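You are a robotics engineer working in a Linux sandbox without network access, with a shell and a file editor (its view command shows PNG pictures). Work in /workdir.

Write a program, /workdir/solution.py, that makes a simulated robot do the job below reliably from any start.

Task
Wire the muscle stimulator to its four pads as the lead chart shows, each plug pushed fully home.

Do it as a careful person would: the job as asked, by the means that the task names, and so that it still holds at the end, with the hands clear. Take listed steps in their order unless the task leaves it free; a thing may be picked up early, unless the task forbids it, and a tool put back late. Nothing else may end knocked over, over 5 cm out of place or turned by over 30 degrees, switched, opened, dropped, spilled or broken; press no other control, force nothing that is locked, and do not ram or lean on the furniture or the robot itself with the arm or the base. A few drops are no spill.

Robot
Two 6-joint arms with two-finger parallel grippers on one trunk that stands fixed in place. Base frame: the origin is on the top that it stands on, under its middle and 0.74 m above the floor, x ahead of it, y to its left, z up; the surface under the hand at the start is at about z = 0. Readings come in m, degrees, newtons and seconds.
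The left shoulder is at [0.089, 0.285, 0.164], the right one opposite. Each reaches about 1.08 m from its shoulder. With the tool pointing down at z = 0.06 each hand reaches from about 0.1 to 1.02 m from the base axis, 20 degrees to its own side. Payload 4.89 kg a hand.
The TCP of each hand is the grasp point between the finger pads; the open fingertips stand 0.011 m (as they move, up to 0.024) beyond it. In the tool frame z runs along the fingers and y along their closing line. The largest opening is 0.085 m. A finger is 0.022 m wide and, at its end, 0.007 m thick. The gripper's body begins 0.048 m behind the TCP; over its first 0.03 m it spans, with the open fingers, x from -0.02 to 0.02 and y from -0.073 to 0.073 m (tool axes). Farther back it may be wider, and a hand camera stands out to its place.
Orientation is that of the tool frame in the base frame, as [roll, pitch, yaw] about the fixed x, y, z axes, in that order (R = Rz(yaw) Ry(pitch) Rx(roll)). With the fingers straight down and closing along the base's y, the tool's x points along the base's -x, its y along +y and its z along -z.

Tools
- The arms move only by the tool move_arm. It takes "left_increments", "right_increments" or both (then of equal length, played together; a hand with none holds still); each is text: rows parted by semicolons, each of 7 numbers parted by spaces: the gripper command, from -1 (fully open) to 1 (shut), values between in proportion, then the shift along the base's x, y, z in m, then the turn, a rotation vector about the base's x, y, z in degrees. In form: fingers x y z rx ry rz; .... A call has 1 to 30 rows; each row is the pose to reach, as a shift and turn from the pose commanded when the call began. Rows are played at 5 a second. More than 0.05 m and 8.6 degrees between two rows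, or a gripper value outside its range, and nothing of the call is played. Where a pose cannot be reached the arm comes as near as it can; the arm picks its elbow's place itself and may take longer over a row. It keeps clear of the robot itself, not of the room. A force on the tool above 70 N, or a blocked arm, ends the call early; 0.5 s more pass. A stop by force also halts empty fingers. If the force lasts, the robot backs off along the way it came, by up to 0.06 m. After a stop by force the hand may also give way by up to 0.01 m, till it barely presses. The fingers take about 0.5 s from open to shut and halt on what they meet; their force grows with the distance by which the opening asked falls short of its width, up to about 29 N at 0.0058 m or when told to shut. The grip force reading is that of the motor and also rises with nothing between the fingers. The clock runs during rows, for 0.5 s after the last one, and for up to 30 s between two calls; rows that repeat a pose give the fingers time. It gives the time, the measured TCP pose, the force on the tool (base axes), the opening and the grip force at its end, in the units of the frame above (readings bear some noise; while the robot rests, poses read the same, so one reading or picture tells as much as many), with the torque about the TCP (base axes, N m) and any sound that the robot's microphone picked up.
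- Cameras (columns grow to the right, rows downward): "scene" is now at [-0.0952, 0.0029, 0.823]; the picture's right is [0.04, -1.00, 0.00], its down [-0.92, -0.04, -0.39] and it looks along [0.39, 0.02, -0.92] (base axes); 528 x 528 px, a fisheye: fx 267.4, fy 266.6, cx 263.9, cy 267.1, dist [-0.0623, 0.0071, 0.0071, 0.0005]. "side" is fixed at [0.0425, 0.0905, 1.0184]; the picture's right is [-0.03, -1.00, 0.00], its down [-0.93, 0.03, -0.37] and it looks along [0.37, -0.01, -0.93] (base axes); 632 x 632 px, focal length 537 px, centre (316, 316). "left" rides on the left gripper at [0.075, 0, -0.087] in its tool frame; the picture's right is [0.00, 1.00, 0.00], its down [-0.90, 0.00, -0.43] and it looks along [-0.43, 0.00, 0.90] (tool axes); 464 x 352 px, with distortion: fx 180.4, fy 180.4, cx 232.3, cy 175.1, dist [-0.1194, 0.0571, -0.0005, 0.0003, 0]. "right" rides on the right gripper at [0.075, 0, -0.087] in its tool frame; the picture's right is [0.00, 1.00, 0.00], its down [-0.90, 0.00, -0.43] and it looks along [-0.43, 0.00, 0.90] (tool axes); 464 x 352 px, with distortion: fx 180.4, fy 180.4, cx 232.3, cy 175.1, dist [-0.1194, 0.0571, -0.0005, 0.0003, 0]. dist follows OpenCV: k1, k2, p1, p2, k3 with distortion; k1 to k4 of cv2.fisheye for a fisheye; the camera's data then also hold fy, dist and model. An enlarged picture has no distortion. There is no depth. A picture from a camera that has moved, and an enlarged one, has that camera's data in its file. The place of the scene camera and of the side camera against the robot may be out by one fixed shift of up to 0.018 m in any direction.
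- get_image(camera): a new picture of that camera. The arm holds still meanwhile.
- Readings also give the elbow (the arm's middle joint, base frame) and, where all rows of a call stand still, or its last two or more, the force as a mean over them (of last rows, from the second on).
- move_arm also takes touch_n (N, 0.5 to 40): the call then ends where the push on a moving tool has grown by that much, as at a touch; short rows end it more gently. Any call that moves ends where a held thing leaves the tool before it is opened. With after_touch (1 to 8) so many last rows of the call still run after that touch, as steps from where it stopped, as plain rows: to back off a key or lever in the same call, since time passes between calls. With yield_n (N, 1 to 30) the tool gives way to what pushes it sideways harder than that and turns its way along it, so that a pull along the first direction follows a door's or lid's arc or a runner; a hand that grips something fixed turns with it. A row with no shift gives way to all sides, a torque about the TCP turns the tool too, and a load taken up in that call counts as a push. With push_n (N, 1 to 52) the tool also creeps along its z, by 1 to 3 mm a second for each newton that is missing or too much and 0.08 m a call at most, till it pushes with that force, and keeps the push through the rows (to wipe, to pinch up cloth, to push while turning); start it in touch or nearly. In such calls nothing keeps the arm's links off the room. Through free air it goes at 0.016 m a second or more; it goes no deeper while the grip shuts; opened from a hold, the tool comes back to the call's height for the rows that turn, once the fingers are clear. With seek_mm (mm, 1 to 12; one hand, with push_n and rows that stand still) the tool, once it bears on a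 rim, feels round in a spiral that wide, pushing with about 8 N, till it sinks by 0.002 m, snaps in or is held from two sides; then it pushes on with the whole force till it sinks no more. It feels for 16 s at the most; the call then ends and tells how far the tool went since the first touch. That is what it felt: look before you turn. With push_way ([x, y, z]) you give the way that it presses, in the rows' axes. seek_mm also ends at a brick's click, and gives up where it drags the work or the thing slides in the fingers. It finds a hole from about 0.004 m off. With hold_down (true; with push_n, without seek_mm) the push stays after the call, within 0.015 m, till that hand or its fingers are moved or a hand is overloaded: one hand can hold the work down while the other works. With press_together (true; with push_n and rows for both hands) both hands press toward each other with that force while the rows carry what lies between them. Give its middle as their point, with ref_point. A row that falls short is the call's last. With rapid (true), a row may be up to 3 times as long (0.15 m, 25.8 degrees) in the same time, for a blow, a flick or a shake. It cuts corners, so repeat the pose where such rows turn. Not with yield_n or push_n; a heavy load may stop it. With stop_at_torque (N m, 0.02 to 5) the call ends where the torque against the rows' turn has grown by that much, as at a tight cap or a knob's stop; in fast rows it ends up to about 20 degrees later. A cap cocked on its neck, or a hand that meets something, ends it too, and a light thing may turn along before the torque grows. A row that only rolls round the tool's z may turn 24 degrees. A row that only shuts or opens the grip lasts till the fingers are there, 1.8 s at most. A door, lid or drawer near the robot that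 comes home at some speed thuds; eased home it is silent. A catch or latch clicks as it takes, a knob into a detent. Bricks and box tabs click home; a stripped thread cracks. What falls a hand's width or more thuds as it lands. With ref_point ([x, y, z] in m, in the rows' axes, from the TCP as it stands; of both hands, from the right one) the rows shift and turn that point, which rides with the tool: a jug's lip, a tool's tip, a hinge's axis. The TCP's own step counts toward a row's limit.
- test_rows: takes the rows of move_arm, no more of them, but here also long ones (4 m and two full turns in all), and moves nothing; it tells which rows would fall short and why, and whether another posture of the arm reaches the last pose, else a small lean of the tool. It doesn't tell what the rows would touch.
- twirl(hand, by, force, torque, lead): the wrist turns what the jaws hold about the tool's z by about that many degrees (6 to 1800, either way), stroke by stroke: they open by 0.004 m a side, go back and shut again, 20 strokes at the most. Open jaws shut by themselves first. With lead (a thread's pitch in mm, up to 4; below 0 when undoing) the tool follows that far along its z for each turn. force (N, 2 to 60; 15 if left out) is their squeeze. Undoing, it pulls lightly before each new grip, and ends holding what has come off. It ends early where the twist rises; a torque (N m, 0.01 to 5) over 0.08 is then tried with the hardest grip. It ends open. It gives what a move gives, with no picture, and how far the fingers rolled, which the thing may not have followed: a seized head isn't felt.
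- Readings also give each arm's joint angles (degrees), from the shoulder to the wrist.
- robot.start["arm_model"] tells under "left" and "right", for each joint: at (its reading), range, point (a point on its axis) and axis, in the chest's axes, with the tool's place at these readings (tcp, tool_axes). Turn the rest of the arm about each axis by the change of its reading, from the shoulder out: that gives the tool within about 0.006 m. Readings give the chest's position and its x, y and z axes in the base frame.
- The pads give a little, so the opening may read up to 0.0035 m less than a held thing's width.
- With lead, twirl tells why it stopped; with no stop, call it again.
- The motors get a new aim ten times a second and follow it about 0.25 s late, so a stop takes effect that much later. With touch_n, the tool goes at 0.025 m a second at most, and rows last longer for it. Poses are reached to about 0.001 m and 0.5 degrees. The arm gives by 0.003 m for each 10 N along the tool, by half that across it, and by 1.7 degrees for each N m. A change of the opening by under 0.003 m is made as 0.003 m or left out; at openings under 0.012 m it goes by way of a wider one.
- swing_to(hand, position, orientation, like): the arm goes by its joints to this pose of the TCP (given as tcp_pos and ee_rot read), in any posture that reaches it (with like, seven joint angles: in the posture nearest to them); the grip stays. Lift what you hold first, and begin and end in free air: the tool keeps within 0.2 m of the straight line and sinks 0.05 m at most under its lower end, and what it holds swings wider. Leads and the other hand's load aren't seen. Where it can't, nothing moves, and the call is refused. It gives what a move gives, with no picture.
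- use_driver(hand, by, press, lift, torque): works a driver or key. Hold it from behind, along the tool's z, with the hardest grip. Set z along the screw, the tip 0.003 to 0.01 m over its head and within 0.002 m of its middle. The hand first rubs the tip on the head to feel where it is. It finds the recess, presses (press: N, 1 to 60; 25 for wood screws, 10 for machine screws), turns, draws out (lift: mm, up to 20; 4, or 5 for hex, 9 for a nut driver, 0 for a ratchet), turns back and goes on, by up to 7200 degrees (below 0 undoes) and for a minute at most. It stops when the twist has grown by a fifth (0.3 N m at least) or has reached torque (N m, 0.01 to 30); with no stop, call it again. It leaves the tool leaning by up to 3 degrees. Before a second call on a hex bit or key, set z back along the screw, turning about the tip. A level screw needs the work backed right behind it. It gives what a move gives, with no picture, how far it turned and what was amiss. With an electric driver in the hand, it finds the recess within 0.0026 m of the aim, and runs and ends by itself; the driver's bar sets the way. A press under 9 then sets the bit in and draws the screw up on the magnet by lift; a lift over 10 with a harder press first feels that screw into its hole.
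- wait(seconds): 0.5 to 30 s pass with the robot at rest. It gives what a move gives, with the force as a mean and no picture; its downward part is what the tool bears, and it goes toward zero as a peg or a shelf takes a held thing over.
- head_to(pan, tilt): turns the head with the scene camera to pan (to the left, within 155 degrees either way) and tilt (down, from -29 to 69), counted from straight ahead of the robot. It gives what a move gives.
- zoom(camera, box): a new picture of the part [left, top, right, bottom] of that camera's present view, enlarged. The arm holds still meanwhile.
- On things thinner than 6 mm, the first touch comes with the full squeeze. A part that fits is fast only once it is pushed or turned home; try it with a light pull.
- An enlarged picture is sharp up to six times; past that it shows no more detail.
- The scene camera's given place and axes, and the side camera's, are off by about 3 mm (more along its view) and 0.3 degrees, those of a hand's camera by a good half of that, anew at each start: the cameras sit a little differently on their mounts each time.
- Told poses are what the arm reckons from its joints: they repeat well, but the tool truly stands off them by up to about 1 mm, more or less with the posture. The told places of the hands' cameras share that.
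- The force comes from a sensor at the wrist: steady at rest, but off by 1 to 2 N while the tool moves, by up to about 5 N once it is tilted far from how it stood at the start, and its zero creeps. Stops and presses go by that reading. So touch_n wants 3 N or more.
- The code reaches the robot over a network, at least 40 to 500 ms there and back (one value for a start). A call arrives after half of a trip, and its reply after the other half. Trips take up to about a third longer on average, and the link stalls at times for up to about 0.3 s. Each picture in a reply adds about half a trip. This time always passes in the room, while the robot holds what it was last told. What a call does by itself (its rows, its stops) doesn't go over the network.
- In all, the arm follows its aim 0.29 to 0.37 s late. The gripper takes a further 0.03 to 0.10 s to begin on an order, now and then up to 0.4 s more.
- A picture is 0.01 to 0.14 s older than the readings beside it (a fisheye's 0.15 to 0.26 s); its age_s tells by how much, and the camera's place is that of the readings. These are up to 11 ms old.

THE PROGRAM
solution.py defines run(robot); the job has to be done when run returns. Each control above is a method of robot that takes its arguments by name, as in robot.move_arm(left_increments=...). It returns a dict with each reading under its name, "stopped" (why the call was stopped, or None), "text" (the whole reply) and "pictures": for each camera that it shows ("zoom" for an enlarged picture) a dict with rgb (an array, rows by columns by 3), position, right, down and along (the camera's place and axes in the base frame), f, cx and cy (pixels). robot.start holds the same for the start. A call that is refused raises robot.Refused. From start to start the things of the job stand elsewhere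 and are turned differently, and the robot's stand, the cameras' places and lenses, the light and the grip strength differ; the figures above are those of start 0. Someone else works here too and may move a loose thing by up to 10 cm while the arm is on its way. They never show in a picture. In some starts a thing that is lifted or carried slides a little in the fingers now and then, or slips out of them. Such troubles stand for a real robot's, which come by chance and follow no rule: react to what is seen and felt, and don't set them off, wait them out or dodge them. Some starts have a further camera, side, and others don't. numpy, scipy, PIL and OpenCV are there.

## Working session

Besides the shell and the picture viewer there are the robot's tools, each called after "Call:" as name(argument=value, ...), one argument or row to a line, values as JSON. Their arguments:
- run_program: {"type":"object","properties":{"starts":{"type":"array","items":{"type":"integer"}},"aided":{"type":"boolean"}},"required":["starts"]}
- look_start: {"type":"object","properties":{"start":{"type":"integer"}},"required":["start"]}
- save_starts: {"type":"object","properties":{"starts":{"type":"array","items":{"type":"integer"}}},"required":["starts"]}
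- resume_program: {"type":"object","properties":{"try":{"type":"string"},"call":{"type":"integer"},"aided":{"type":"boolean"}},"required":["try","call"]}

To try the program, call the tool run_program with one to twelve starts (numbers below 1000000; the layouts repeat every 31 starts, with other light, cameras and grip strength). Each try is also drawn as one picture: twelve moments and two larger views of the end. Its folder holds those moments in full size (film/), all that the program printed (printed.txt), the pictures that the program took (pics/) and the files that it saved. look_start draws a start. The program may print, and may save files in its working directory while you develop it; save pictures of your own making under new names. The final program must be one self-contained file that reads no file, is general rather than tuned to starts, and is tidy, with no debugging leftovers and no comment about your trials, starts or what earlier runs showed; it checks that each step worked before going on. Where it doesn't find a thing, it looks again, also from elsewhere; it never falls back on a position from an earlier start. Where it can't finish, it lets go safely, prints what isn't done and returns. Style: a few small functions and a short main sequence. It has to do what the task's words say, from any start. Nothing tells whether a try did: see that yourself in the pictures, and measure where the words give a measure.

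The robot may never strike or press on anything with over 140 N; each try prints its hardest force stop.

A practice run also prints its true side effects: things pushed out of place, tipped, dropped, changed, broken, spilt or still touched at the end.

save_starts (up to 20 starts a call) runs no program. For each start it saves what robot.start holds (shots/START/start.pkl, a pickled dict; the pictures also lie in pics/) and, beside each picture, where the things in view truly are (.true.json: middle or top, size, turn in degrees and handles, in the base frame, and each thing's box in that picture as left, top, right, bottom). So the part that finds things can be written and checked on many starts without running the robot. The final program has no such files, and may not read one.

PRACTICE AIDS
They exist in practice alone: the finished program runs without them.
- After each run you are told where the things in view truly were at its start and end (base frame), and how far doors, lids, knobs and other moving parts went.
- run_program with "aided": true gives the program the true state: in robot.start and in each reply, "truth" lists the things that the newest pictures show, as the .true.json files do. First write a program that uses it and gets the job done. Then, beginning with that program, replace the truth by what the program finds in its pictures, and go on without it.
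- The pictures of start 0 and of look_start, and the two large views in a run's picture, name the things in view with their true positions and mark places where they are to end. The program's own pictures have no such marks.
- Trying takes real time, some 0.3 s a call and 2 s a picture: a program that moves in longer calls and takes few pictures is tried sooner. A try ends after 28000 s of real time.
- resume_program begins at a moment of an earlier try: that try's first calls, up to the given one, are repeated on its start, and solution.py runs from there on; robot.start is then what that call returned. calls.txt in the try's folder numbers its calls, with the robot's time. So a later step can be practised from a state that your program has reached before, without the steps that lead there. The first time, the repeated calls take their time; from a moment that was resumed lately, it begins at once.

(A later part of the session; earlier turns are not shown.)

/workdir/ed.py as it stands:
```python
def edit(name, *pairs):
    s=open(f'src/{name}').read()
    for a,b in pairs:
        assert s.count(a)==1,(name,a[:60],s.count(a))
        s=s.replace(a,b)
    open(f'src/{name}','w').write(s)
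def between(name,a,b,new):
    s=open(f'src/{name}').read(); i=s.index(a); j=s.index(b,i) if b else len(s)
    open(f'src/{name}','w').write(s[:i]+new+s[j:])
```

```bash
cd /workdir && ls && wc -l src/*.py && cat build.sh && cat /tmp/e1.py | head -400
```

```text
__pycache__
br.py
build.sh
cal.py
cal2.py
devlib.py
devtail.py
ed.py
fitc.py
fz.py
held.py
lg.sh
meas.py
mm.py
mont.py
pics
pl.py
plan.py
pm.py
pm2.py
rect.py
runs
seat.py
seat2.py
seg.py
shots
sl.py
solution.py
src
src_021
src_022
src_023
src_028
start0
sw.py
sw2.py
t1.py
t10.py
t2.py
t3.py
t4.py
t5.py
t6.py
t7.py
t8.py
t9.py
tab.py
tb.py
tv.py
tv1.py
v
vz.py
zz.py
   82 src/p0_head.py
  358 src/p1_vision.py
  171 src/p2_arm.py
  303 src/p3_scene.py
  360 src/p4_plugs.py
  270 src/p5_cords.py
  130 src/p6_main.py
 1674 total
#!/bin/bash
# build.sh [final | trialfile]
cd /workdir
if [ "$1" = final ]; then cat src/p[0-8]*.py | grep -v DEBUG | cat -s > /dev/null; python strip.py; else cat src/p[0-8]*.py $1 devtail.py > solution.py; fi
python -m py_compile solution.py
import sys; sys.path.insert(0,'/workdir')
from ed import *
between('p3_scene', 'def travel(', 'def park(', '''def ways(arm, stops):
    """(cost, joint angles) of ways through these stops: direct, raised or swung out at the ends, or round by the front."""
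    for detours in product([(0, 0), (0, 10), (0, 20), (0, 35), (15, 5), (30, 15)], repeat=2):
        first, last = (q - [out, rise, 0, rise / 2, 0, 0] for q, (out, rise) in zip((stops[0], stops[-1]), detours))
        yield np.sum(detours) / 4000, [stops[0], first, *stops[1:-1], last, stops[-1]]
    ends = [forward(arm.hand, q)[0] for q in (stops[0], stops[-1])]
    for *p, (_, R) in product((0.25, 0.37, 0.5), (-0.3, -0.15, 0, 0.15), (0.2, 0.3, 0.42), ends):
        hub = np.array(p) * MIRROR[arm.hand]
        if (q := inverse(arm.hand, (hub, R))) is not None:
            yield sum(np.linalg.norm(hub - end[0]) for end in ends) / 70, [stops[0], q, stops[-1]]


def travel(arm, scene, goal, via=(), step=0.045, least=-0.005, anchor=None):
    """Swing the arm to a pose by the shortest way that passes everything and keeps within a cord's length of the anchor."""
    stops = [inverse(arm.hand, pose) for pose in (arm.told, *via, goal)]
    stops[0] = arm.q if stops[0] is None else stops[0]
    if any(q is None for q in stops):
        raise Trouble(f'that is out of the {arm.hand} arm\\'s reach')

    def path(corners):
        return [pose for a, b in zip(corners, corners[1:]) for pose in swung(arm.hand, a, b, step)] or [goal]

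    def gap(corners):
        least_gap, floor = 1, min(arm.told[0][2], goal[0][2]) - 0.04
        for pose in path(corners):
            if least_gap > least and min(np.linalg.norm(pose[0] - end[0]) for end in (arm.told, goal)) > 0.03:
                slack = 1 if anchor is None else CORD + 0.02 - np.linalg.norm(pose[0] - anchor)
                least_gap = min(least_gap, clearance(scene, arm.hand, pose), pose[0][2] - floor, slack)
        return least_gap
    corners = best_of(ways(arm, stops), gap, 0.02, least)
    if corners is None:
        raise Trouble(f'the {arm.hand} arm has no clear way there')
    arm.follow(path(corners))


''')
edit('p3_scene',
 ("    setbacks: list = field(default_factory=list)\n", "    setbacks: list = field(default_factory=list)\n    grips_tried: list = field(default_factory=list)\n"),
 ("    def seated_body(self", '''    def first_end(self, lead, xy):
        """The end to be wired next, of a lead whose loose plugs lie here: of two, the one whose thing is nearer."""
        loose = [end for end in THINGS if end not in lead.seated]
        return min(loose, key=lambda end: abs(self.poses[end][1] - xy[1]))

    def seated_body(self'''))
between('p4_plugs', 'def usable_grips(', 'def sight(', '''def usable_grips(scene, lead, end):
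    """(cost, hand, lean of the fingers) for each way in which this end can be put in, the best first."""
    grips = []
    for hand, (rank, lean) in product(MIRROR, enumerate(LEANS[end])):
        if choice := choose_across(scene, lead, end, hand, planned_hold(lean), -0.001):
            grips.append((0.001 * rank + choice[1] + 0.005 * lead.grips_tried.count((end, hand, lean)), hand, lean))
    if not grips:
        raise Trouble(f'its {end} is out of reach')
    return sorted(grips)


def setbacks_at(lead, spot):
    return sum(near(spot, [other], 0.025) for other in lead.setbacks)


def lies_well(scene, lead, end):
    """Whether a loose lead lies near this end's hole, under nothing and with nothing tall in between."""
    marks, hole = scene.marks[lead.colour], scene.hole(lead, end)[0]
    if len(scene.plugs[lead.colour]) < 2 or not near(np.array(scene.plugs[lead.colour]), [hole], 0.47).all():
        return False
    tall = np.vstack([scene.clutter, footprint(scene.poses['output'], CASE)[:, :2]]) if end == 'pad' else scene.clutter
    return lead.moved or not (pinned_by(scene, lead) or near(np.linspace(marks[::10], hole[:2], 20), tall, 0.012).any())


def choose_plug(scene, lead, grips):
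    """(plug, end, hand, lean) for the lead's next plug, such that a loose second one can be taken after it; or None."""
    plugs = scene.plugs[lead.colour]
    end = scene.first_end(lead, np.mean(plugs, 0)) if plugs else None
    if not end or not lead.seated and not lies_well(scene, lead, end):
        return None

    def gap(option):
        plug, _, hand, lean = option
        second = [max(plug_room(scene, lead, other, *grip[1:], 1) for grip in grips[later])
                  for other in plugs for later in grips if other is not plug and later != end]
        return min([plug_room(scene, lead, plug, hand, lean)] + [max(gap, 0.003) if lead.moved else gap for gap in second])
    return best_of([(cost + distance_to(plug, [scene.hole(lead, end)[0]]) / 1000 + 0.004 * setbacks_at(lead, plug),
                     (plug, end, hand, lean))
                    for plug in plugs for cost, hand, lean in grips[end] if setbacks_at(lead, plug) < 2], gap)


''')
between('p4_plugs', 'def choose_across(', 'def locate(', '''def choose_across(scene, lead, end, hand, hold, least=-0.008):
    """The way that the fingers lean to at the hole, and its cost; None if they have no room there."""
    hole, way = scene.hole(lead, end)
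    if end == 'pad':
        options = [(abs(a - 90) / 30000, heading(a) * MIRROR[hand]) for a in range(-90, 270, 15)]
    else:
        options = [(a ** 2 / 400000, turn(way, a) @ -UP) for a in range(-55, 56, 5)]

    def gap(option):
        poses = [entry_pose(hold, hole, way, option[0], depth) for depth in (-0.012, PIN)]
        views = viewpoints(hold, end, hole, way, option[0])
        free = min(room(scene, hand, *poses, *views), *((0.985 - stretch(hand, pose)) / 3 for pose in (*poses, *views)))
        if end == 'pad' or free < least:
            return free
        return min(free, arm_gaps(brace_options(scene, OTHER[hand]), hand, poses).max() / 2)
    choice = best_of([(cost, (across, cost)) for cost, across in options], gap, 0.008, least)
    return choice and (choice[0], choice[1] + max(0.008 - gap(choice), 0))


''')
edit('p4_plugs',
 ('''        goal, via = viewpoints(hold, end, *scene.hole(lead, end), choice[0])[0], []
''','''        goal, via, anchor = viewpoints(hold, end, *scene.hole(lead, end), choice[0])[0], [], None
'''),
 ("travel(arm, scene, goal, via, 0.035)", "travel(arm, scene, goal, via, 0.035, anchor=anchor)"),
 ('''        aside = np.cross(backed(pose, -FINGERTIP)[0] - at[0], way)[2]
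        options.append((cost + 1.5 * aside ** 2, (pose, gap)))''','''        aside = abs(np.cross(backed(pose, -FINGERTIP)[0] - at[0], way)[2])
        options.append((cost + aside ** 2, (pose, gap, aside)))'''),
 ('''"""Set the other hand on the stimulator, in line with this one's push and clear of it."""''',
  '''"""Set the other hand over the stimulator, clear of this one; gives the force that it has to press with.

    The farther it stands beside the line of the push, the harder it has to press.
    """'''),
 ("        return arm\n    raise Trouble('there is no room to hold", "        return min(32 + 130 * choice[2], 50)\n    raise Trouble('there is no room to hold"),
 ("    helper = brace(scene, arm.hand, way) if end == 'output' else None", "    weight = brace(scene, arm.hand, way) if end == 'output' else None"),
 ("        if helper:\n            bear_down(helper, 32)", "        if weight:\n            bear_down(scene.arms[OTHER[arm.hand]], weight)"),
 ("def find_hole(arm, hold, hole, way, across):", '''def cord_in_gap(arm, hold, hole):
    """Whether a cord lies between a held plug and the pad below it, as thick in the picture as it would be there."""
    pic, step = arm.look(hole + 0.008 * UP, 4), 0.0002
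    middle, axis = in_base(arm.pose, hold)
    gap = (hole - middle) @ axis - BODY / 2
    v, w = np.moveaxis(grid((-0.014, -0.008), (0.014, gap + 0.008), step), -1, 0)
    view = top_view([pic], hole + v[..., None] * arm.pose[1][:, 1] + w[..., None] * UP)
    for colour in HUES:
        mask = cv2.morphologyEx(np.uint8(tint(view, colour) > 0.4), cv2.MORPH_CLOSE, disc(0.0012, step))
        thick, bulky = (cv2.morphologyEx(mask, cv2.MORPH_OPEN, disc(width, step)) for width in (0.0024, 0.0046))
        cord = (thick > cv2.dilate(bulky, disc(0.002, step))) & inside(v, w, (-0.0065, 0.0065, 0, gap - 0.001))
        DEBUG.append(('gap', colour, round(cord.sum() * step ** 2 * 1e6, 1)))
        if cord.sum() * step ** 2 > 7e-6:
            return True
    return False


def shed_cords(arm, scene, hold, hole, across):
    """Bring the pin down to a pad with no cord under the plug: where one gets there, sweep in from a side instead."""
    low = entry_pose(hold, hole, -UP, across, -0.0015)
    sides = [0.025 * turn(UP, a) @ across for a in (0, 180, 90, -90)]
    for side in [side for side in sides if room(scene, arm.hand, shifted(low, side), shifted(low, -side)) > -0.003] + [0 * UP]:
        if not cord_in_gap(arm, hold, hole):
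            return
        corners = [arm.told] + [shifted(low, by) for by in (0.05 * UP, 0.05 * UP + side, side, -side, -0.003 * -UP)]
        arm.follow([pose for a, b in zip(corners, corners[1:]) for pose in straight(a, b, 0.0125) + [b]])


def find_hole(arm, hold, hole, way, across, force):'''),
 ("0.001), touch_n=6)\n        DEBUG.append(('peck'", "0.001), touch_n=force)\n        DEBUG.append(('peck'"))
between('p4_plugs', 'def plug_in(', 'def push_again(', '''def plug_in(scene, lead, plug, end, hand, lean):
    """Pick up a plug and put it into this end's hole."""
    arm = scene.arms[hand]
    lead.grips_tried.append((end, hand, lean))
    hold = pick_plug(arm, scene, lead.colour, plug, lean)
    across = carry(arm, scene, lead, end, hold)
    for force in (6, 9):
        hole, way = take_aim(arm, scene, lead, end, hold, across)
        hold = check_hold(arm, lead.colour, hold)
        before = entry_pose(hold, hole, way, across, -0.012 if end == 'output' else -0.005)
        above = shifted(before, (0.068 if end == 'output' else 0.02) * UP)
        arm.follow(straight(arm.told, above, 0.03) + straight(above, before, 0.025))
        if end == 'pad':
            shed_cords(arm, scene, hold, hole, across)
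        if find_hole(arm, hold, hole, way, across, force):
            lead.seated[end], arm.taken_at = (hand, hold), None
            return push_home(scene, arm, end, hold, hole, way)
        arm.follow([before] + straight(before, above, 0.025))
    raise Trouble(f'the {lead.colour} plug does not enter its hole')


''')
edit('p4_plugs', ("    arm = scene.arms[hand]\n    arm.opening = GAPE\n    across = carry", "    arm = scene.arms[hand]\n    arm.opening = GAPE\n    lead.setbacks.append(scene.hole(lead, end)[0][:2])\n    across = carry"))
between('p5_cords', 'def landings(', 'def laying(', '''def free_places(scene, lead, length):
    """(cost, place) pairs: free places for the plugs of a lead whose cord is laid out along the place's heading."""
    hard = np.vstack([scene.clutter] + [ring(foot, radius, 24)[0][:, :2] for foot, radius in FEET]
                     + [footprint(scene.poses[end], box)[:, :2] for end, (box, _) in SHAPES.items()])
    soft = np.vstack([marks for colour, marks in scene.marks.items() if colour != lead.colour])
    xy, yaws = grid((0.14, -0.34), (0.56, 0.9), 0.025).reshape(-1, 2), np.arange(-120, 121, 15)
    holes = [scene.hole(lead, next(iter(lead.seated), None) or scene.first_end(lead, spot))[0][:2] for spot in xy]
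    far, costs = np.linalg.norm(xy - holes, axis=1), []
    for yaw in yaws:
        line = xy[:, None] + np.linspace(-0.035, length + 0.02, 10)[:, None] * heading(yaw)[:2]
        gaps = [distance_to(line, points, 0.1) for points in (hard, soft)]
        plugs, cord = np.minimum(*gaps)[:, :3].min(1), gaps[0].min(1)
        surveyed = inside(line[..., 0], line[..., 1], (0.07, 0.64, -0.46, min(scene.wall, 1) - 0.05)).all(1)
        costs.append(np.where((plugs > 0.025) & (cord > 0.015) & (far < 0.42) & surveyed, 0, np.inf)
                     + np.maximum(0.075 - plugs, 0) + np.maximum(0.06 - cord, 0) / 2 + np.maximum(far - 0.25, 0) / 10
                     + np.maximum(0.04 - gaps[1], 0).mean(1) / 3 + abs(yaw) / 30000)
    return sorted([(row[k], np.r_[spot, 0, yaws[k]]) for spot, row in zip(xy, np.transpose(costs))
                   for k in row.argsort()[:5:2] if row[k] < np.inf], key=lambda pair: pair[0])


def takeable(scene, place, grips):
    """The share of the plugs that one of these grips could take, of those that come to lie about at this place."""
    plugs = [place + [*aside * heading(place[3] + 90), 180 + twist] for aside, twist in product((-0.03, 0.03), (-30, 30))]
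    return np.mean([any(all(clearance(scene, hand, backed(plug_grasp(plug, lean), distance)) > 0.003 for distance in (0, 0.09))
                        for _, hand, lean in grips) for plug in plugs])


def landings(scene, lead, grips, start, length):
    """(cost, place) pairs: free places, not far from the start, where the lead's plugs could well be taken."""
    found = []
    for cost, place in free_places(scene, lead, length):
        if len(found) > 40 and cost > sorted(pair[0] for pair in found)[20]:
            break
        shares = {end: takeable(scene, place, choices) for end, choices in grips.items()}
        if shares[scene.first_end(lead, place)]:
            found.append((cost + 0.04 * sum(1 - share for share in shares.values()) + distance_to(place, [start]) / 60, place))
    return found


''')
between('p5_cords', "    def gap(option):\n        plugs = [option[0] + [*side", "    if choice is None:\n        raise Trouble('there is no free place", '''    def gap(option):
        path = poses(option)
        slack = [CORD - hang - 0.04 - np.linalg.norm(pose[0] - anchor) for pose in path for anchor in anchors]
        return min([room(scene, hand, *path[::-2]), *slack])
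    options = landings(scene, lead, grips, spot, steps[:, 0].max())
    choice = best_of([(cost + sides[side], (place, side)) for cost, place in options for side in sides], gap)
''')
edit('p5_cords', ("    free = arm.play(lifting(hand, arm.told, height), 6, touch_n=5 + tries)\n",
 "    feel = {'touch_n': 5 + tries} if pinned or tries or is_plug(scene, lead, spot) else {}\n    free = arm.play(lifting(hand, arm.told, height), 6, **feel)\n"))
between('p6_main', "    end, case = lead.undone()[0]", "    if not setbacks_at(lead, case)", '''    case, loose = scene.poses['output'], [end for end in THINGS if end not in lead.seated]
    for end in lead.undone():
        if end in lead.seated and setbacks_at(lead, scene.hole(lead, end)[0]) < 4:
            return scene.hole(lead, end)[0], push_again, [end]
    if not loose:
        raise Trouble('its plug does not go home')
''')
edit('p6_main', ("for end in THINGS if end not in lead.seated}", "for end in loose}"), ("_, hand, lean = min(usable_grips(scene, lead, 'pad'))", "_, hand, lean = usable_grips(scene, lead, 'pad')[0]"))
```

```bash
cd /workdir && cat src/p0_head.py src/p2_arm.py src/p3_scene.py
```

```text
"""Wire the muscle stimulator to its four pads as the lead chart shows.

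The head camera surveys the table and reads the chart. The right hand seats each lead's plugs,
first in the pad, then in the output, aiming with its own camera. A lead that it cannot take
where it lies is carried by its cord to a free place first. Lengths are in m, angles in degrees.
"""
from contextlib import suppress
from dataclasses import dataclass, field
from itertools import product, takewhile

import cv2
import numpy as np
from scipy import ndimage
from scipy.optimize import least_squares, linear_sum_assignment
from scipy.spatial import cKDTree
from scipy.spatial.distance import cdist
from scipy.spatial.transform import Rotation

X, Y, UP = np.eye(3)

HUES = {'red': -30, 'blue': 113, 'yellow': -80, 'green': -163}
CHROMA = {'red': 0.8, 'blue': 0.75, 'yellow': 0.9, 'green': 0.47}
GLYPHS = {'A': '01110 01110 01010 01010 11011 11111 11011', 'B': '11110 11011 11011 11110 11011 11011 11111',
          'C': '01110 11011 11010 11000 11000 11011 01110', 'D': '11110 11011 11011 11011 11011 11011 11110'}

PIN, BODY, PLUG_RADIUS, FILLET, CORD = 0.014, 0.0282, 0.006, 0.001, 0.5
SLEEVE, SLEEVE_RADII = 0.01, (0.004, 0.0028)
BOARD, BOARD_TOP = (-0.075, 0.075, -0.11, 0.11), 0.008
DISC_RADIUS, DISC_TOP, HOLE_RADIUS = 0.0289, 0.01, 0.0023
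PADS = np.array([[u, v, 0.028] for u in (0.037, -0.037) for v in (0.045, -0.045)])
CASE, CASE_TOP = (-0.055, 0.055, -0.1, 0.1), 0.074
LABEL, DISPLAY = (-0.02, 0.0435, -0.0878, 0.0878), (-0.0136, 0.0152, -0.0002, 0.08)
SOCKETS = np.array([[-0.055, v, 0.036] for v in (0.066, 0.022, -0.022, -0.066)])
HOME = 0.002
THINGS = {'pad': 'pad board', 'output': 'muscle stimulator'}
SHAPES = {'pad': (BOARD, BOARD_TOP), 'output': (CASE, CASE_TOP)}


class Trouble(Exception):
    """A step did not work."""


# ---------------------------------------------------------------- geometry

def unit(v):
    return v / np.linalg.norm(v, axis=-1, keepdims=True)


def turn(axis, degrees):
    return Rotation.from_rotvec(np.asarray(axis) * degrees, degrees=True).as_matrix()


def angle_of(R):
    return np.degrees(np.arccos(np.clip((np.trace(R) - 1) / 2, -1, 1)))


def heading(degrees):
    return turn(UP, degrees)[:, 0]


def tilted(pose):
    return turn(UP, pose[3]) @ turn([*pose[4:], 0, 0, 0][:3], 1)


def placed(pose, points):
    """Base-frame places of points of a thing whose pose is (x, y, z, yaw), or that with roll and pitch."""
    return np.asarray(points) @ tilted(pose).T + pose[:3]


def grid(low, high, step):
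    """Points (x, y) of a rectangle, x along the rows."""
    return np.stack(np.meshgrid(*(np.arange(a, b + step / 2, step) for a, b in zip(low, high)), indexing='ij'), -1)


def at_height(xy, z):
    return np.concatenate([xy, np.full(np.shape(xy)[:-1] + (1,), z)], -1)


def inside(u, v, box):
    return (u > box[0]) & (u < box[1]) & (v > box[2]) & (v < box[3])


# ---------------------------------------------------------------- the arms

SHOULDER, UPPER_ARM, FOREARM, SIDESTEP, WRIST, TOOL = np.array([0.06, -0.42, 0.164]), 0.425, 0.392, 0.134, 0.1, 0.242
MIRROR = {'right': np.array([1, 1, 1]), 'left': np.array([1, -1, 1])}
LIMITS = np.array([[-160, 160], [-85, 100], [12, 163], [-58, 265], [15, 165], [-168, 168]])
OTHER = {'right': 'left', 'left': 'right'}
ARMS_APART = 0.03
PARK = np.array([80, -15, 45, 30, 90, 0])
FINGERTIP, PAD_HALF = 0.0235, 0.011
LENS_PLACE, LENS_AXES = np.array([0.075, 0, -0.087]), np.array([[0, -0.9, -0.43], [1, 0, 0], [0, -0.43, 0.9]])
# Balls (x, y, z, radius) that cover the nearly shut hand and its camera, in the tool frame.
HAND_BALLS = np.array([(x, side * y, z, r) for side in (1, -1) for x, y, z, r in (
    (0.006, 0.017, 0.018, 0.005), (-0.006, 0.017, 0.018, 0.005), (0, 0.014, 0.005, 0.01), (0, 0.019, -0.01, 0.012),
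    (0, 0.03, -0.03, 0.016), (0, 0.038, -0.05, 0.018), (0, 0.048, -0.07, 0.019))] + [
    (0.081, 0, -0.1, 0.026), (0.05, 0, -0.125, 0.02), (0, 0, -0.1, 0.04), (0, 0, -0.14, 0.04), (0, 0, -0.19, 0.042)])
FINGER_BALLS = HAND_BALLS[:, 2] > 0


def ball_chain(start, end, radius, count):
    return np.c_[np.linspace(start, end, count), np.full(count, radius)]


POST_BALLS = np.vstack([ball_chain([0, 0, 0.02], [-0.1, 0, 0.8], 0.03, 20), [[0.035, 0, 0.085, 0.03]]])


def forward(hand, q):
    """The TCP pose at these joint angles, and balls covering the arm's outer links and its base."""
    pan, lift, elbow, pitch, swing, roll = np.radians(q)
    out, side = np.array([np.cos(pan), np.sin(pan), 0]), np.array([-np.sin(pan), np.cos(pan), 0])
    joint = SHOULDER + UPPER_ARM * (np.sin(lift) * out + np.cos(lift) * UP)
    wrist = joint + FOREARM * (np.sin(lift + elbow) * out + np.cos(lift + elbow) * UP)
    slope = lift + elbow - pitch
    ahead, below = np.cos(slope) * out - np.sin(slope) * UP, -np.sin(slope) * out - np.cos(slope) * UP
    flange = wrist + SIDESTEP * side + WRIST * ahead
    z = np.sin(swing) * below + np.cos(swing) * side
    x = -np.cos(roll) * ahead - np.sin(roll) * np.cross(z, ahead)
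    links = np.vstack([ball_chain(flange, flange - WRIST * ahead, 0.045, 3),
                       ball_chain(wrist + 0.07 * side, wrist - 0.013 * side, 0.045, 3),
                       ball_chain(wrist, joint, 0.045, 8), ball_chain(joint, joint + 0.147 * side, (0.058, 0.07, 0.097), 3),
                       ball_chain(joint + 0.138 * side, SHOULDER + 0.138 * side, 0.052, 8)[1:-1]])
    base = np.vstack([ball_chain(SHOULDER * [1, 1, 0], SHOULDER - 0.1 * UP, 0.075, 2),
                      ball_chain(SHOULDER - 0.06 * UP, SHOULDER + 0.02 * UP, 0.06, 3),
                      ball_chain(SHOULDER + 0.05 * side, SHOULDER + 0.155 * side, 0.058, 4)])
    m = MIRROR[hand]
    R = np.c_[x * m, np.cross(z * m, x * m), z * m]
    return ((flange + TOOL * z) * m, R), links * np.r_[m, 1], base * np.r_[m, 1]


def hand_balls(pose):
    return np.c_[HAND_BALLS[:, :3] @ pose[1].T + pose[0], HAND_BALLS[:, 3]]


def arm_balls(hand, q):
    pose, links, base = forward(hand, q)
    return np.vstack([hand_balls(pose), links, base])


def gaps_between(ours, theirs):
    """For each of our balls, the gap to the nearest of theirs."""
    return (cdist(ours[:, :3], theirs[:, :3]) - theirs[:, 3]).min(1) - ours[:, 3]


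def inverse(hand, pose):
    """Joint angles for a TCP pose, elbow up, or None."""
    p, x, z = (v * MIRROR[hand] for v in (pose[0], pose[1][:, 0], pose[1][:, 2]))
    flange = p - TOOL * z - SHOULDER
    if np.hypot(*flange[:2]) <= SIDESTEP:
        return None
    pan = np.arctan2(flange[1], flange[0]) - np.arcsin(SIDESTEP / np.hypot(*flange[:2]))
    out, side = np.array([np.cos(pan), np.sin(pan), 0]), np.array([-np.sin(pan), np.cos(pan), 0])
    slope = np.arctan2(-z @ out, -z[2])
    ahead = np.cos(slope) * out - np.sin(slope) * UP
    wrist = flange - SIDESTEP * side - WRIST * ahead
    cosine = (wrist @ wrist - UPPER_ARM ** 2 - FOREARM ** 2) / (2 * UPPER_ARM * FOREARM)
    if abs(cosine) > 1:
        return None
    elbow = np.arccos(cosine)
    lift = np.arctan2(wrist @ out, wrist[2]) - np.arctan2(FOREARM * np.sin(elbow), UPPER_ARM + FOREARM * cosine)
    q = np.degrees([pan, lift, elbow, lift + elbow - slope, np.arccos(np.clip(z @ side, -1, 1)),
                    np.arctan2(-x @ np.cross(z, ahead), -x @ ahead)])
    return q if ((q > LIMITS[:, 0]) & (q < LIMITS[:, 1])).all() else None


def shifted(pose, by):
    return pose[0] + by, pose[1]


def between(a, b, share):
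    turning = Rotation.from_matrix(b[1] @ a[1].T).as_rotvec(degrees=True)
    return a[0] + share * (b[0] - a[0]), turn(turning, share) @ a[1]


def rows_apart(a, b, step):
    return max(np.linalg.norm(a[0] - b[0]) / step, angle_of(a[1] @ b[1].T) / 7)


def straight(start, end, step):
    """Poses along a straight line, one for each row."""
    count = max(1, int(np.ceil(rows_apart(start, end, step))))
    return [between(start, end, k / count) for k in range(1, count + 1)]


def swung(hand, start, end, step):
    """Poses on the way from one set of joint angles to another, one for each row."""
    probe = [forward(hand, q)[0] for q in np.linspace(start, end, 13)]
    count = int(np.ceil(12.5 * max(rows_apart(a, b, step) for a, b in zip(probe, probe[1:]))))
    return [forward(hand, q)[0] for q in np.linspace(start, end, count + 1)[1:]]


class Arm:
    """One arm, with its latest readings, balls that cover it and the pose that it was last told."""

    def __init__(self, robot, hand):
        self.robot, self.hand = robot, hand
        self.read(robot.start)
        self.told, self.opening, self.taken_at, self.bracing = self.pose, min(self.width, 0.085), None, False

    def read(self, reply):
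        def value(name):
            return np.array(reply[f'{self.hand}_{name}'])
        self.pose = value('tcp_pos'), Rotation.from_euler('xyz', value('ee_rot'), degrees=True).as_matrix()
        self.q, self.width, self.force = np.delete(value('joint angles'), 2), value('width'), value('wrist_force')
        self.stopped = reply['stopped']
        self.balls = arm_balls(self.hand, self.q)

    def play(self, poses, at_once=20, **options):
        """Go through these poses, so many in each call; False if the arm was stopped or fell short."""
        for first in range(0, len(poses), at_once):
            part, start = poses[first:first + at_once], self.told
            rows = [[1 - self.opening / 0.0425, *(p - start[0]),
                     *Rotation.from_matrix(R @ start[1].T).as_rotvec(degrees=True)] for p, R in part]
            text = '; '.join(' '.join(f'{number:.5f}' for number in row) for row in rows)
            try:
                self.read(self.robot.move_arm(**{f'{self.hand}_increments': text}, **options))
            except self.robot.Refused as refusal:
                raise Trouble(f'a move of the {self.hand} arm was refused: {refusal}') from refusal
            load, (p, R) = np.linalg.norm(self.force), part[-1]
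            if self.stopped or np.linalg.norm(self.pose[0] - p) > 0.003 + 0.0004 * load \
                    or angle_of(self.pose[1] @ R.T) > 3 + 0.1 * load:
                self.told = self.pose
                return False
            self.told = between(part[-1], self.pose, 0.25 if load < 2.5 else 0)
        return True

    def follow(self, poses, **options):
        if not self.play(poses, **options):
            raise Trouble(f'the {self.hand} arm did not get there: {self.stopped}')

    def go(self, pose, step=0.04, **options):
        self.follow(straight(self.told, pose, step), **options)

    def grip(self, opening):
        self.opening = opening
        self.play([self.told])

    def take(self):
        self.taken_at = self.pose
        self.grip(0)

    def look(self, at=None, zoom=1.0):
        """An undistorted picture from the hand camera: all of its view, or enlarged round a point."""
        lens, (p, R) = self.robot.start['pictures'][self.hand], self.pose
        size = np.array(lens['rgb'].shape[1::-1])
        middle = size / 2
        if at is not None:
            ray = (R.T @ (at - p) - LENS_PLACE) @ LENS_AXES
            middle = np.clip(lens['f'] * ray[:2] / ray[2] + middle, size / zoom / 2, size - size / zoom / 2)
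        box = np.r_[middle - size / zoom / 2, middle + size / zoom / 2]
        return self.robot.zoom(camera=self.hand, box=np.round(box).astype(int).tolist())['pictures']['zoom']


# ---------------------------------------------------------------- the scene

@dataclass
class Lead:
    """A line of the chart. Each end ('pad', 'output') that was put in is noted with how it was held, and its gap."""
    colour: str
    output: int
    letter: str
    pad: int
    seated: dict = field(default_factory=dict)
    gaps: dict = field(default_factory=dict)
    setbacks: list = field(default_factory=list)
    snags: int = 0
    moved: bool = False

    def undone(self):
        return [end for end in THINGS if self.gaps.get(end, PIN) > HOME]


@dataclass
class Scene:
    """What the head camera shows. Marks are the points of the table that have a lead's colour."""
    eye: np.ndarray
    arms: dict
    leads: list
    poses: dict
    first: 'Scene' = None
    wall: float = 9.0
    clutter: np.ndarray = None
    marks: dict = field(default_factory=dict)
    cords: dict = field(default_factory=dict)
    plugs: dict = field(default_factory=dict)
    obstacles: list = field(default_factory=list)
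    braces: dict = field(default_factory=dict)

    def hole(self, lead, end):
        """Where this end of the lead belongs, and the way that it goes in."""
        pose = self.poses[end]
        if end == 'pad':
            return placed(pose, PADS[lead.pad]), -UP
        return placed(pose, SOCKETS[lead.output]), heading(pose[3])

    def seated_body(self, lead, end, length):
        hole, way = self.hole(lead, end)
        return hole - np.linspace(0.004, length, 8)[:, None] * way

    def shadow(self, points):
        """The points of the table that these points hide from the head camera."""
        return (self.eye + (points - self.eye) * self.eye[2] / (self.eye[2] - points[..., 2:]))[..., :2]

    def cover(self, end):
        """The points of the table that the board or the stimulator stands on or hides."""
        box, top = SHAPES[end]
        return self.shadow(np.vstack([footprint(self.poses[end], box, z) for z in np.linspace(0, top, 5)]))

    def map_obstacles(self):
        """List what stands on the table, each as the points that it covers and its height."""
        board, case = self.poses['pad'], self.poses['output']
        found = [(self.clutter, 0.2), (footprint(case, CASE), CASE_TOP), (footprint(board, BOARD), BOARD_TOP),
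                 (np.vstack([ring(pad, 0.012, 12)[0] for pad in placed(board, PADS)]), PADS[0, 2])]
        for lead in self.leads:
            for end in lead.seated:
                body = self.seated_body(lead, end, 0.045)
                found.append((np.vstack([ring(point, PLUG_RADIUS, 6)[0] for point in body]), body[-1, 2] + PLUG_RADIUS))
        self.obstacles = [(cKDTree(points[:, :2]), top) for points, top in found if len(points)]
        self.braces = {}


def footprint(pose, box, z=0):
    return placed(pose, at_height(grid(box[::2], box[1::2], 0.005), z).reshape(-1, 3))


def distance_to(xy, points, most=1.0):
    """How far each of the places xy lies from the nearest of the points, on the table."""
    if not len(points):
        return np.full(np.shape(xy)[:-1], most)
    tree = cKDTree(np.asarray(points)[:, :2])
    return np.minimum(tree.query(np.asarray(xy)[..., :2], distance_upper_bound=most)[0], most)


def near(xy, points, distance):
    return distance_to(xy, points, distance) < distance


class Head:
    """The camera on the robot's head."""

    def __init__(self, robot):
        self.robot, self.lens, self.chart, self.first = robot, None, None, None
        self.shift, self.calibrated = np.zeros(3), False

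    def corrected(self, pic):
        return dict(pic, position=pic['position'] + self.shift)

    def correct(self, shift):
        """Take the camera to stand off its told place by this shift, and forget what was surveyed before."""
        self.shift, self.first = shift, None
        self.lens, self.chart = self.corrected(self.lens), self.corrected(self.chart)

    def aim(self, pan):
        self.robot.head_to(pan=pan, tilt=67)
        self.lens = self.corrected(self.robot.get_image(camera='scene')['pictures']['scene'])

    def look(self, points):
        """An undistorted picture that takes in these points."""
        pixels = project(self.lens, points)
        middle, half = (pixels.min(0) + pixels.max(0)) / 2, np.ptp(pixels, axis=0).max() / 2
        box = np.clip([middle - half, middle + half], 0, self.lens['rgb'].shape[1::-1]).ravel()
        return self.corrected(self.robot.zoom(camera='scene', box=np.round(box).astype(int).tolist())['pictures']['zoom'])

    def look_over(self, xs, ys):
        return self.look([[x, y, 0] for x in np.linspace(*xs, 3) for y in np.linspace(*ys, 3)])

    def behind_chart(self, xy):
        """Which places on the table the chart hides."""
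        sheet = np.linalg.inv(chart_sheet(find_bars(self.chart)))
        spots = cv2.perspectiveTransform(project(self.chart, at_height(xy, 0)), sheet)
        return inside(spots[..., 0], spots[..., 1], (-0.3, 1.3, -2.5, 3.6))


def find_wall(view, xy):
    """The y of the dark crease at the foot of a wall to the left, if there is one."""
    profile = np.median(view[xy[:, 0, 0] > 0.25].mean(-1), 0)
    dip = (ndimage.gaussian_filter1d(profile, 12) - ndimage.gaussian_filter1d(profile, 2)) * (xy[0, :, 1] > 0.5)
    return xy[0, dip.argmax(), 1] if dip.max() > 0.1 else 9.0


def large_parts(mask, gap, area, step):
    """The parts of a mask, joined over this gap, that cover at least this area."""
    parts, _ = ndimage.label(cv2.dilate(np.uint8(mask), disc(gap, step)))
    return (np.bincount(parts.ravel(), mask.ravel())[parts] * step ** 2 > area) & (parts > 0)


def long_parts(mask, gap, length, step):
    """The parts of a mask, joined over this gap, that reach over at least this length."""
    parts, _ = ndimage.label(cv2.dilate(np.uint8(mask), disc(gap, step)))
    spans = [np.hypot(*(np.array(parts[box].shape) * step - gap)) for box in ndimage.find_objects(parts)]
    return np.array([0, *spans])[parts] > length


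def find_clutter(view, step, known):
    """Mask of whatever else stands on the table, with all that it hides."""
    edges = (ndimage.gaussian_gradient_magnitude(view.mean(-1), 0.002 / step) > 15 * step) & ~known
    edges &= large_parts(edges, 0.012, 0.0006, step)
    border = int(0.05 / step)
    closed = cv2.morphologyEx(np.pad(np.uint8(edges), border), cv2.MORPH_CLOSE, disc(0.06, step))
    closed[-border:] = closed[:, :border] = 1
    filled = ndimage.binary_fill_holes(closed)[border:-border, border:-border]
    return filled & large_parts(filled, step, 0.003, step)


def find_flats(pics):
    """Poses of the board, which takes the leads' pad ends, and of the stimulator."""
    yaws = range(-45, 46, 3)
    poses = {'pad': find_flat(pics, 'pad', (0.1, -0.3), (0.55, 0.6), yaws, 0.45),
             'output': find_flat(pics, 'output', (0.2, -0.1), (0.5, 0.7), yaws, 0.35)}
    if any(pose is None for pose in poses.values()):
        raise Trouble('the pad board or the stimulator is not in view')
    return poses


def find_leads(scene, masks, xy, step):
    """Note the marks, the cord and the loose plugs of each lead."""
    for colour, mask in masks.items():
        mask = mask * long_parts(mask > 0.5, 0.009, 0.044, step)
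        scene.marks[colour], scene.cords[colour], scene.plugs[colour] = xy[mask > 0.5], [], []
        lead = next(lead for lead in scene.leads if lead.colour == colour)
        if len(scene.marks[colour]):
            crop = ndimage.find_objects(cv2.dilate(np.uint8(mask > 0.5), disc(0.02, step)))[0]
            seated = [spot for end in lead.seated for spot in scene.shadow(scene.seated_body(lead, end, 0.05))]
            cord = find_cord(mask[crop], xy[crop], step, range(0, 180, 10), 0.015)
            slant = (scene.marks[colour].mean(0) - scene.eye[:2]) / scene.eye[2]
            plugs = find_plugs(mask[crop], xy[crop], step, range(0, 360, 10), slant)
            scene.cords[colour] = [spot for spot in cord if not near(spot, seated, 0.05) and not near(spot, plugs, 0.03)]
            scene.plugs[colour] = [plug for plug in plugs if not near(plug, seated, 0.02)][:2 - len(lead.seated)]


def check_seats(head, scene, end):
    """Measure how deep the plugs at this end sit; those that are gone count as loose again."""
    pose, box = scene.poses[end], BOARD if end == 'pad' else (-0.12, 0.06, -0.11, 0.11)
    pic = head.look(footprint(pose, box, 0.04))
    scene.poses[end] = fit_flat(pic, end, pose)
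    for lead in scene.leads:
        if end in lead.seated:
            lead.gaps[end] = seat_gap(pic, lead.colour, *scene.hole(lead, end))
            if lead.gaps[end] is None:
                del lead.gaps[end], lead.seated[end]
    scene.poses[end] = pose


def survey(head, arms, leads):
    """Find everything on the table; both arms have to be parked."""
    pics = [head.look_over((0.02, 0.66), (y - 0.24, y + 0.24)) for y in (-0.24, 0.22, 0.7)]
    scene, step = Scene(pics[0]['position'], arms, leads, find_flats(pics)), 0.0015
    for end in THINGS:
        if any(end in lead.seated for lead in leads):
            check_seats(head, scene, end)
    xy = grid((0.0, -0.5), (0.66, 1.0), step)
    view = top_view(pics, at_height(xy, 0.004))
    scene.wall = find_wall(view, xy)
    bases = near(xy, scene.shadow(np.vstack([forward(hand, PARK)[2][:, :3] for hand in MIRROR])), 0.11)
    post = near(xy, scene.shadow(POST_BALLS[[0, 1, 2, -1], :3]), 0.07)
    label = near(xy, scene.shadow(footprint(scene.poses['output'], LABEL, CASE_TOP)), 0.008)
    things = near(xy, np.vstack([scene.cover(end) for end in THINGS]), 0.025)
    masks = {colour: lead_mask(view, colour, step) * ~label for colour in HUES}
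    masks['blue'] *= ~near(xy, scene.shadow(np.vstack([forward(hand, PARK)[2][3:, :3] for hand in MIRROR])), 0.085)
    coloured = cv2.dilate(np.uint8(sum(masks.values()) > 0.5), disc(0.022, step)) > 0
    clutter = head.behind_chart(xy) | find_clutter(
        view, step, bases | post | things | coloured | (xy[..., 1] > scene.wall - 0.03))
    scene.clutter = xy[::4, ::4][clutter[::4, ::4]]
    scene.first = head.first = head.first or scene
    scene.clutter = np.unique(np.vstack([scene.clutter, scene.first.clutter]), axis=0)
    find_leads(scene, {colour: mask * ~clutter * (xy[..., 1] < scene.wall + 0.01) for colour, mask in masks.items()},
               xy, step)
    scene.map_obstacles()
    return scene


def look_at_chart(head):
    """An enlarged picture of the lead chart."""
    for y in (0.15, -0.1, 0.4, -0.35):
        wide = head.look_over((0.45, 0.9), (y - 0.28, y + 0.28))
        with suppress(Trouble):
            corners = np.float32([[[-0.4, -2.5], [1.4, -2.5], [-0.4, 4], [1.4, 4]]])
            pixels = cv2.perspectiveTransform(corners, chart_sheet(find_bars(wide)))[0] - [wide['cx'], wide['cy']]
            return head.look(wide['position'] + wide['along'] * wide['f'] + pixels @ [wide['right'], wide['down']])
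    raise Trouble('the lead chart is not in view')


def read_wiring(head):
    """The leads as the chart lists them, each with its output and its pad."""
    head.chart = look_at_chart(head)
    board = find_flats([head.look_over((0.02, 0.66), (y - 0.24, y + 0.24)) for y in (-0.1, 0.35)])['pad']
    letters = read_pads(head.look(footprint(board, 1.15 * np.array(BOARD))), board)
    return [Lead(colour, output, letter, letters.index(letter))
            for output, (colour, letter) in enumerate(read_chart(head.chart))]


# ---------------------------------------------------------------- keeping clear

def clearance(scene, hand, pose, alone=False):
    """The least gap, at this pose, between the arm and the scene, itself and (unless alone) the other arm."""
    q = inverse(hand, pose)
    if q is None:
        return -1
    (_, links, base), tool = forward(hand, q), hand_balls(pose)
    balls = np.vstack([tool, links])
    gaps = [scene.wall - 0.005 - (balls[:, 1] + balls[:, 3]).max(),
            np.subtract(*np.vstack([tool[~FINGER_BALLS], links])[:, 2:].T).min() + 0.01,
            gaps_between(balls[:len(tool) + 6], base).min() - 0.036, gaps_between(tool, links[8:]).min() - 0.03,
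            gaps_between(balls, POST_BALLS).min(), (LIMITS[2, 1] - 4 - q[2]) / 500]
    for tree, top in scene.obstacles:
        gaps.append((np.hypot(tree.query(balls[:, :2])[0], np.maximum(balls[:, 2] - top, 0)) - balls[:, 3]).min())
    if not alone:
        gaps.append(gaps_between(np.vstack([balls, base]), scene.arms[OTHER[hand]].balls).min() - ARMS_APART)
    return min(gaps)


def room(scene, hand, *poses):
    return min(clearance(scene, hand, pose) for pose in poses)


def best_of(options, gap_of, enough=0.015, least=0.002):
    """Of (cost, option) pairs, the option with the most room for its cost; None if none has room."""
    best, score = None, -np.inf
    for cost, option in sorted(options, key=lambda pair: pair[0]):
        if enough - cost <= score:
            break
        gap = min(gap_of(option), enough)
        if gap > least and gap - cost > score:
            best, score = option, gap - cost
    return best


def travel(arm, scene, goal, via=(), step=0.045, least=-0.005):
    """Swing the arm to a pose, raising it or swinging it out on the way as far as it takes to pass everything."""
    stops = [inverse(arm.hand, pose) for pose in (arm.told, *via, goal)]
    stops[0] = arm.q if stops[0] is None else stops[0]
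    if any(q is None for q in stops):
        raise Trouble(f'that is out of the {arm.hand} arm\'s reach')

    def path(detours):
        first, last = (q - [out, rise, 0, rise / 2, 0, 0] for q, (out, rise) in zip((stops[0], stops[-1]), detours))
        corners = [stops[0], first, *stops[1:-1], last, stops[-1]]
        return [pose for a, b in zip(corners, corners[1:]) for pose in swung(arm.hand, a, b, step)] or [goal]

    def gap(detours):
        least_gap, floor = 1, min(arm.told[0][2], goal[0][2]) - 0.04
        for pose in path(detours):
            if least_gap > least and min(np.linalg.norm(pose[0] - end[0]) for end in (arm.told, goal)) > 0.03:
                least_gap = min(least_gap, clearance(scene, arm.hand, pose), pose[0][2] - floor)
        return least_gap
    options = product([(0, 0), (0, 10), (0, 20), (0, 35), (15, 5), (30, 15)], repeat=2)
    detours = best_of([(np.sum(detours) / 4000, detours) for detours in options], gap, 0.025, least)
    if detours is None:
        raise Trouble(f'the {arm.hand} arm has no clear way there')
    arm.follow(path(detours))


def park(arm, scene):
    travel(arm, scene, forward(arm.hand, PARK)[0], least=-9)
```

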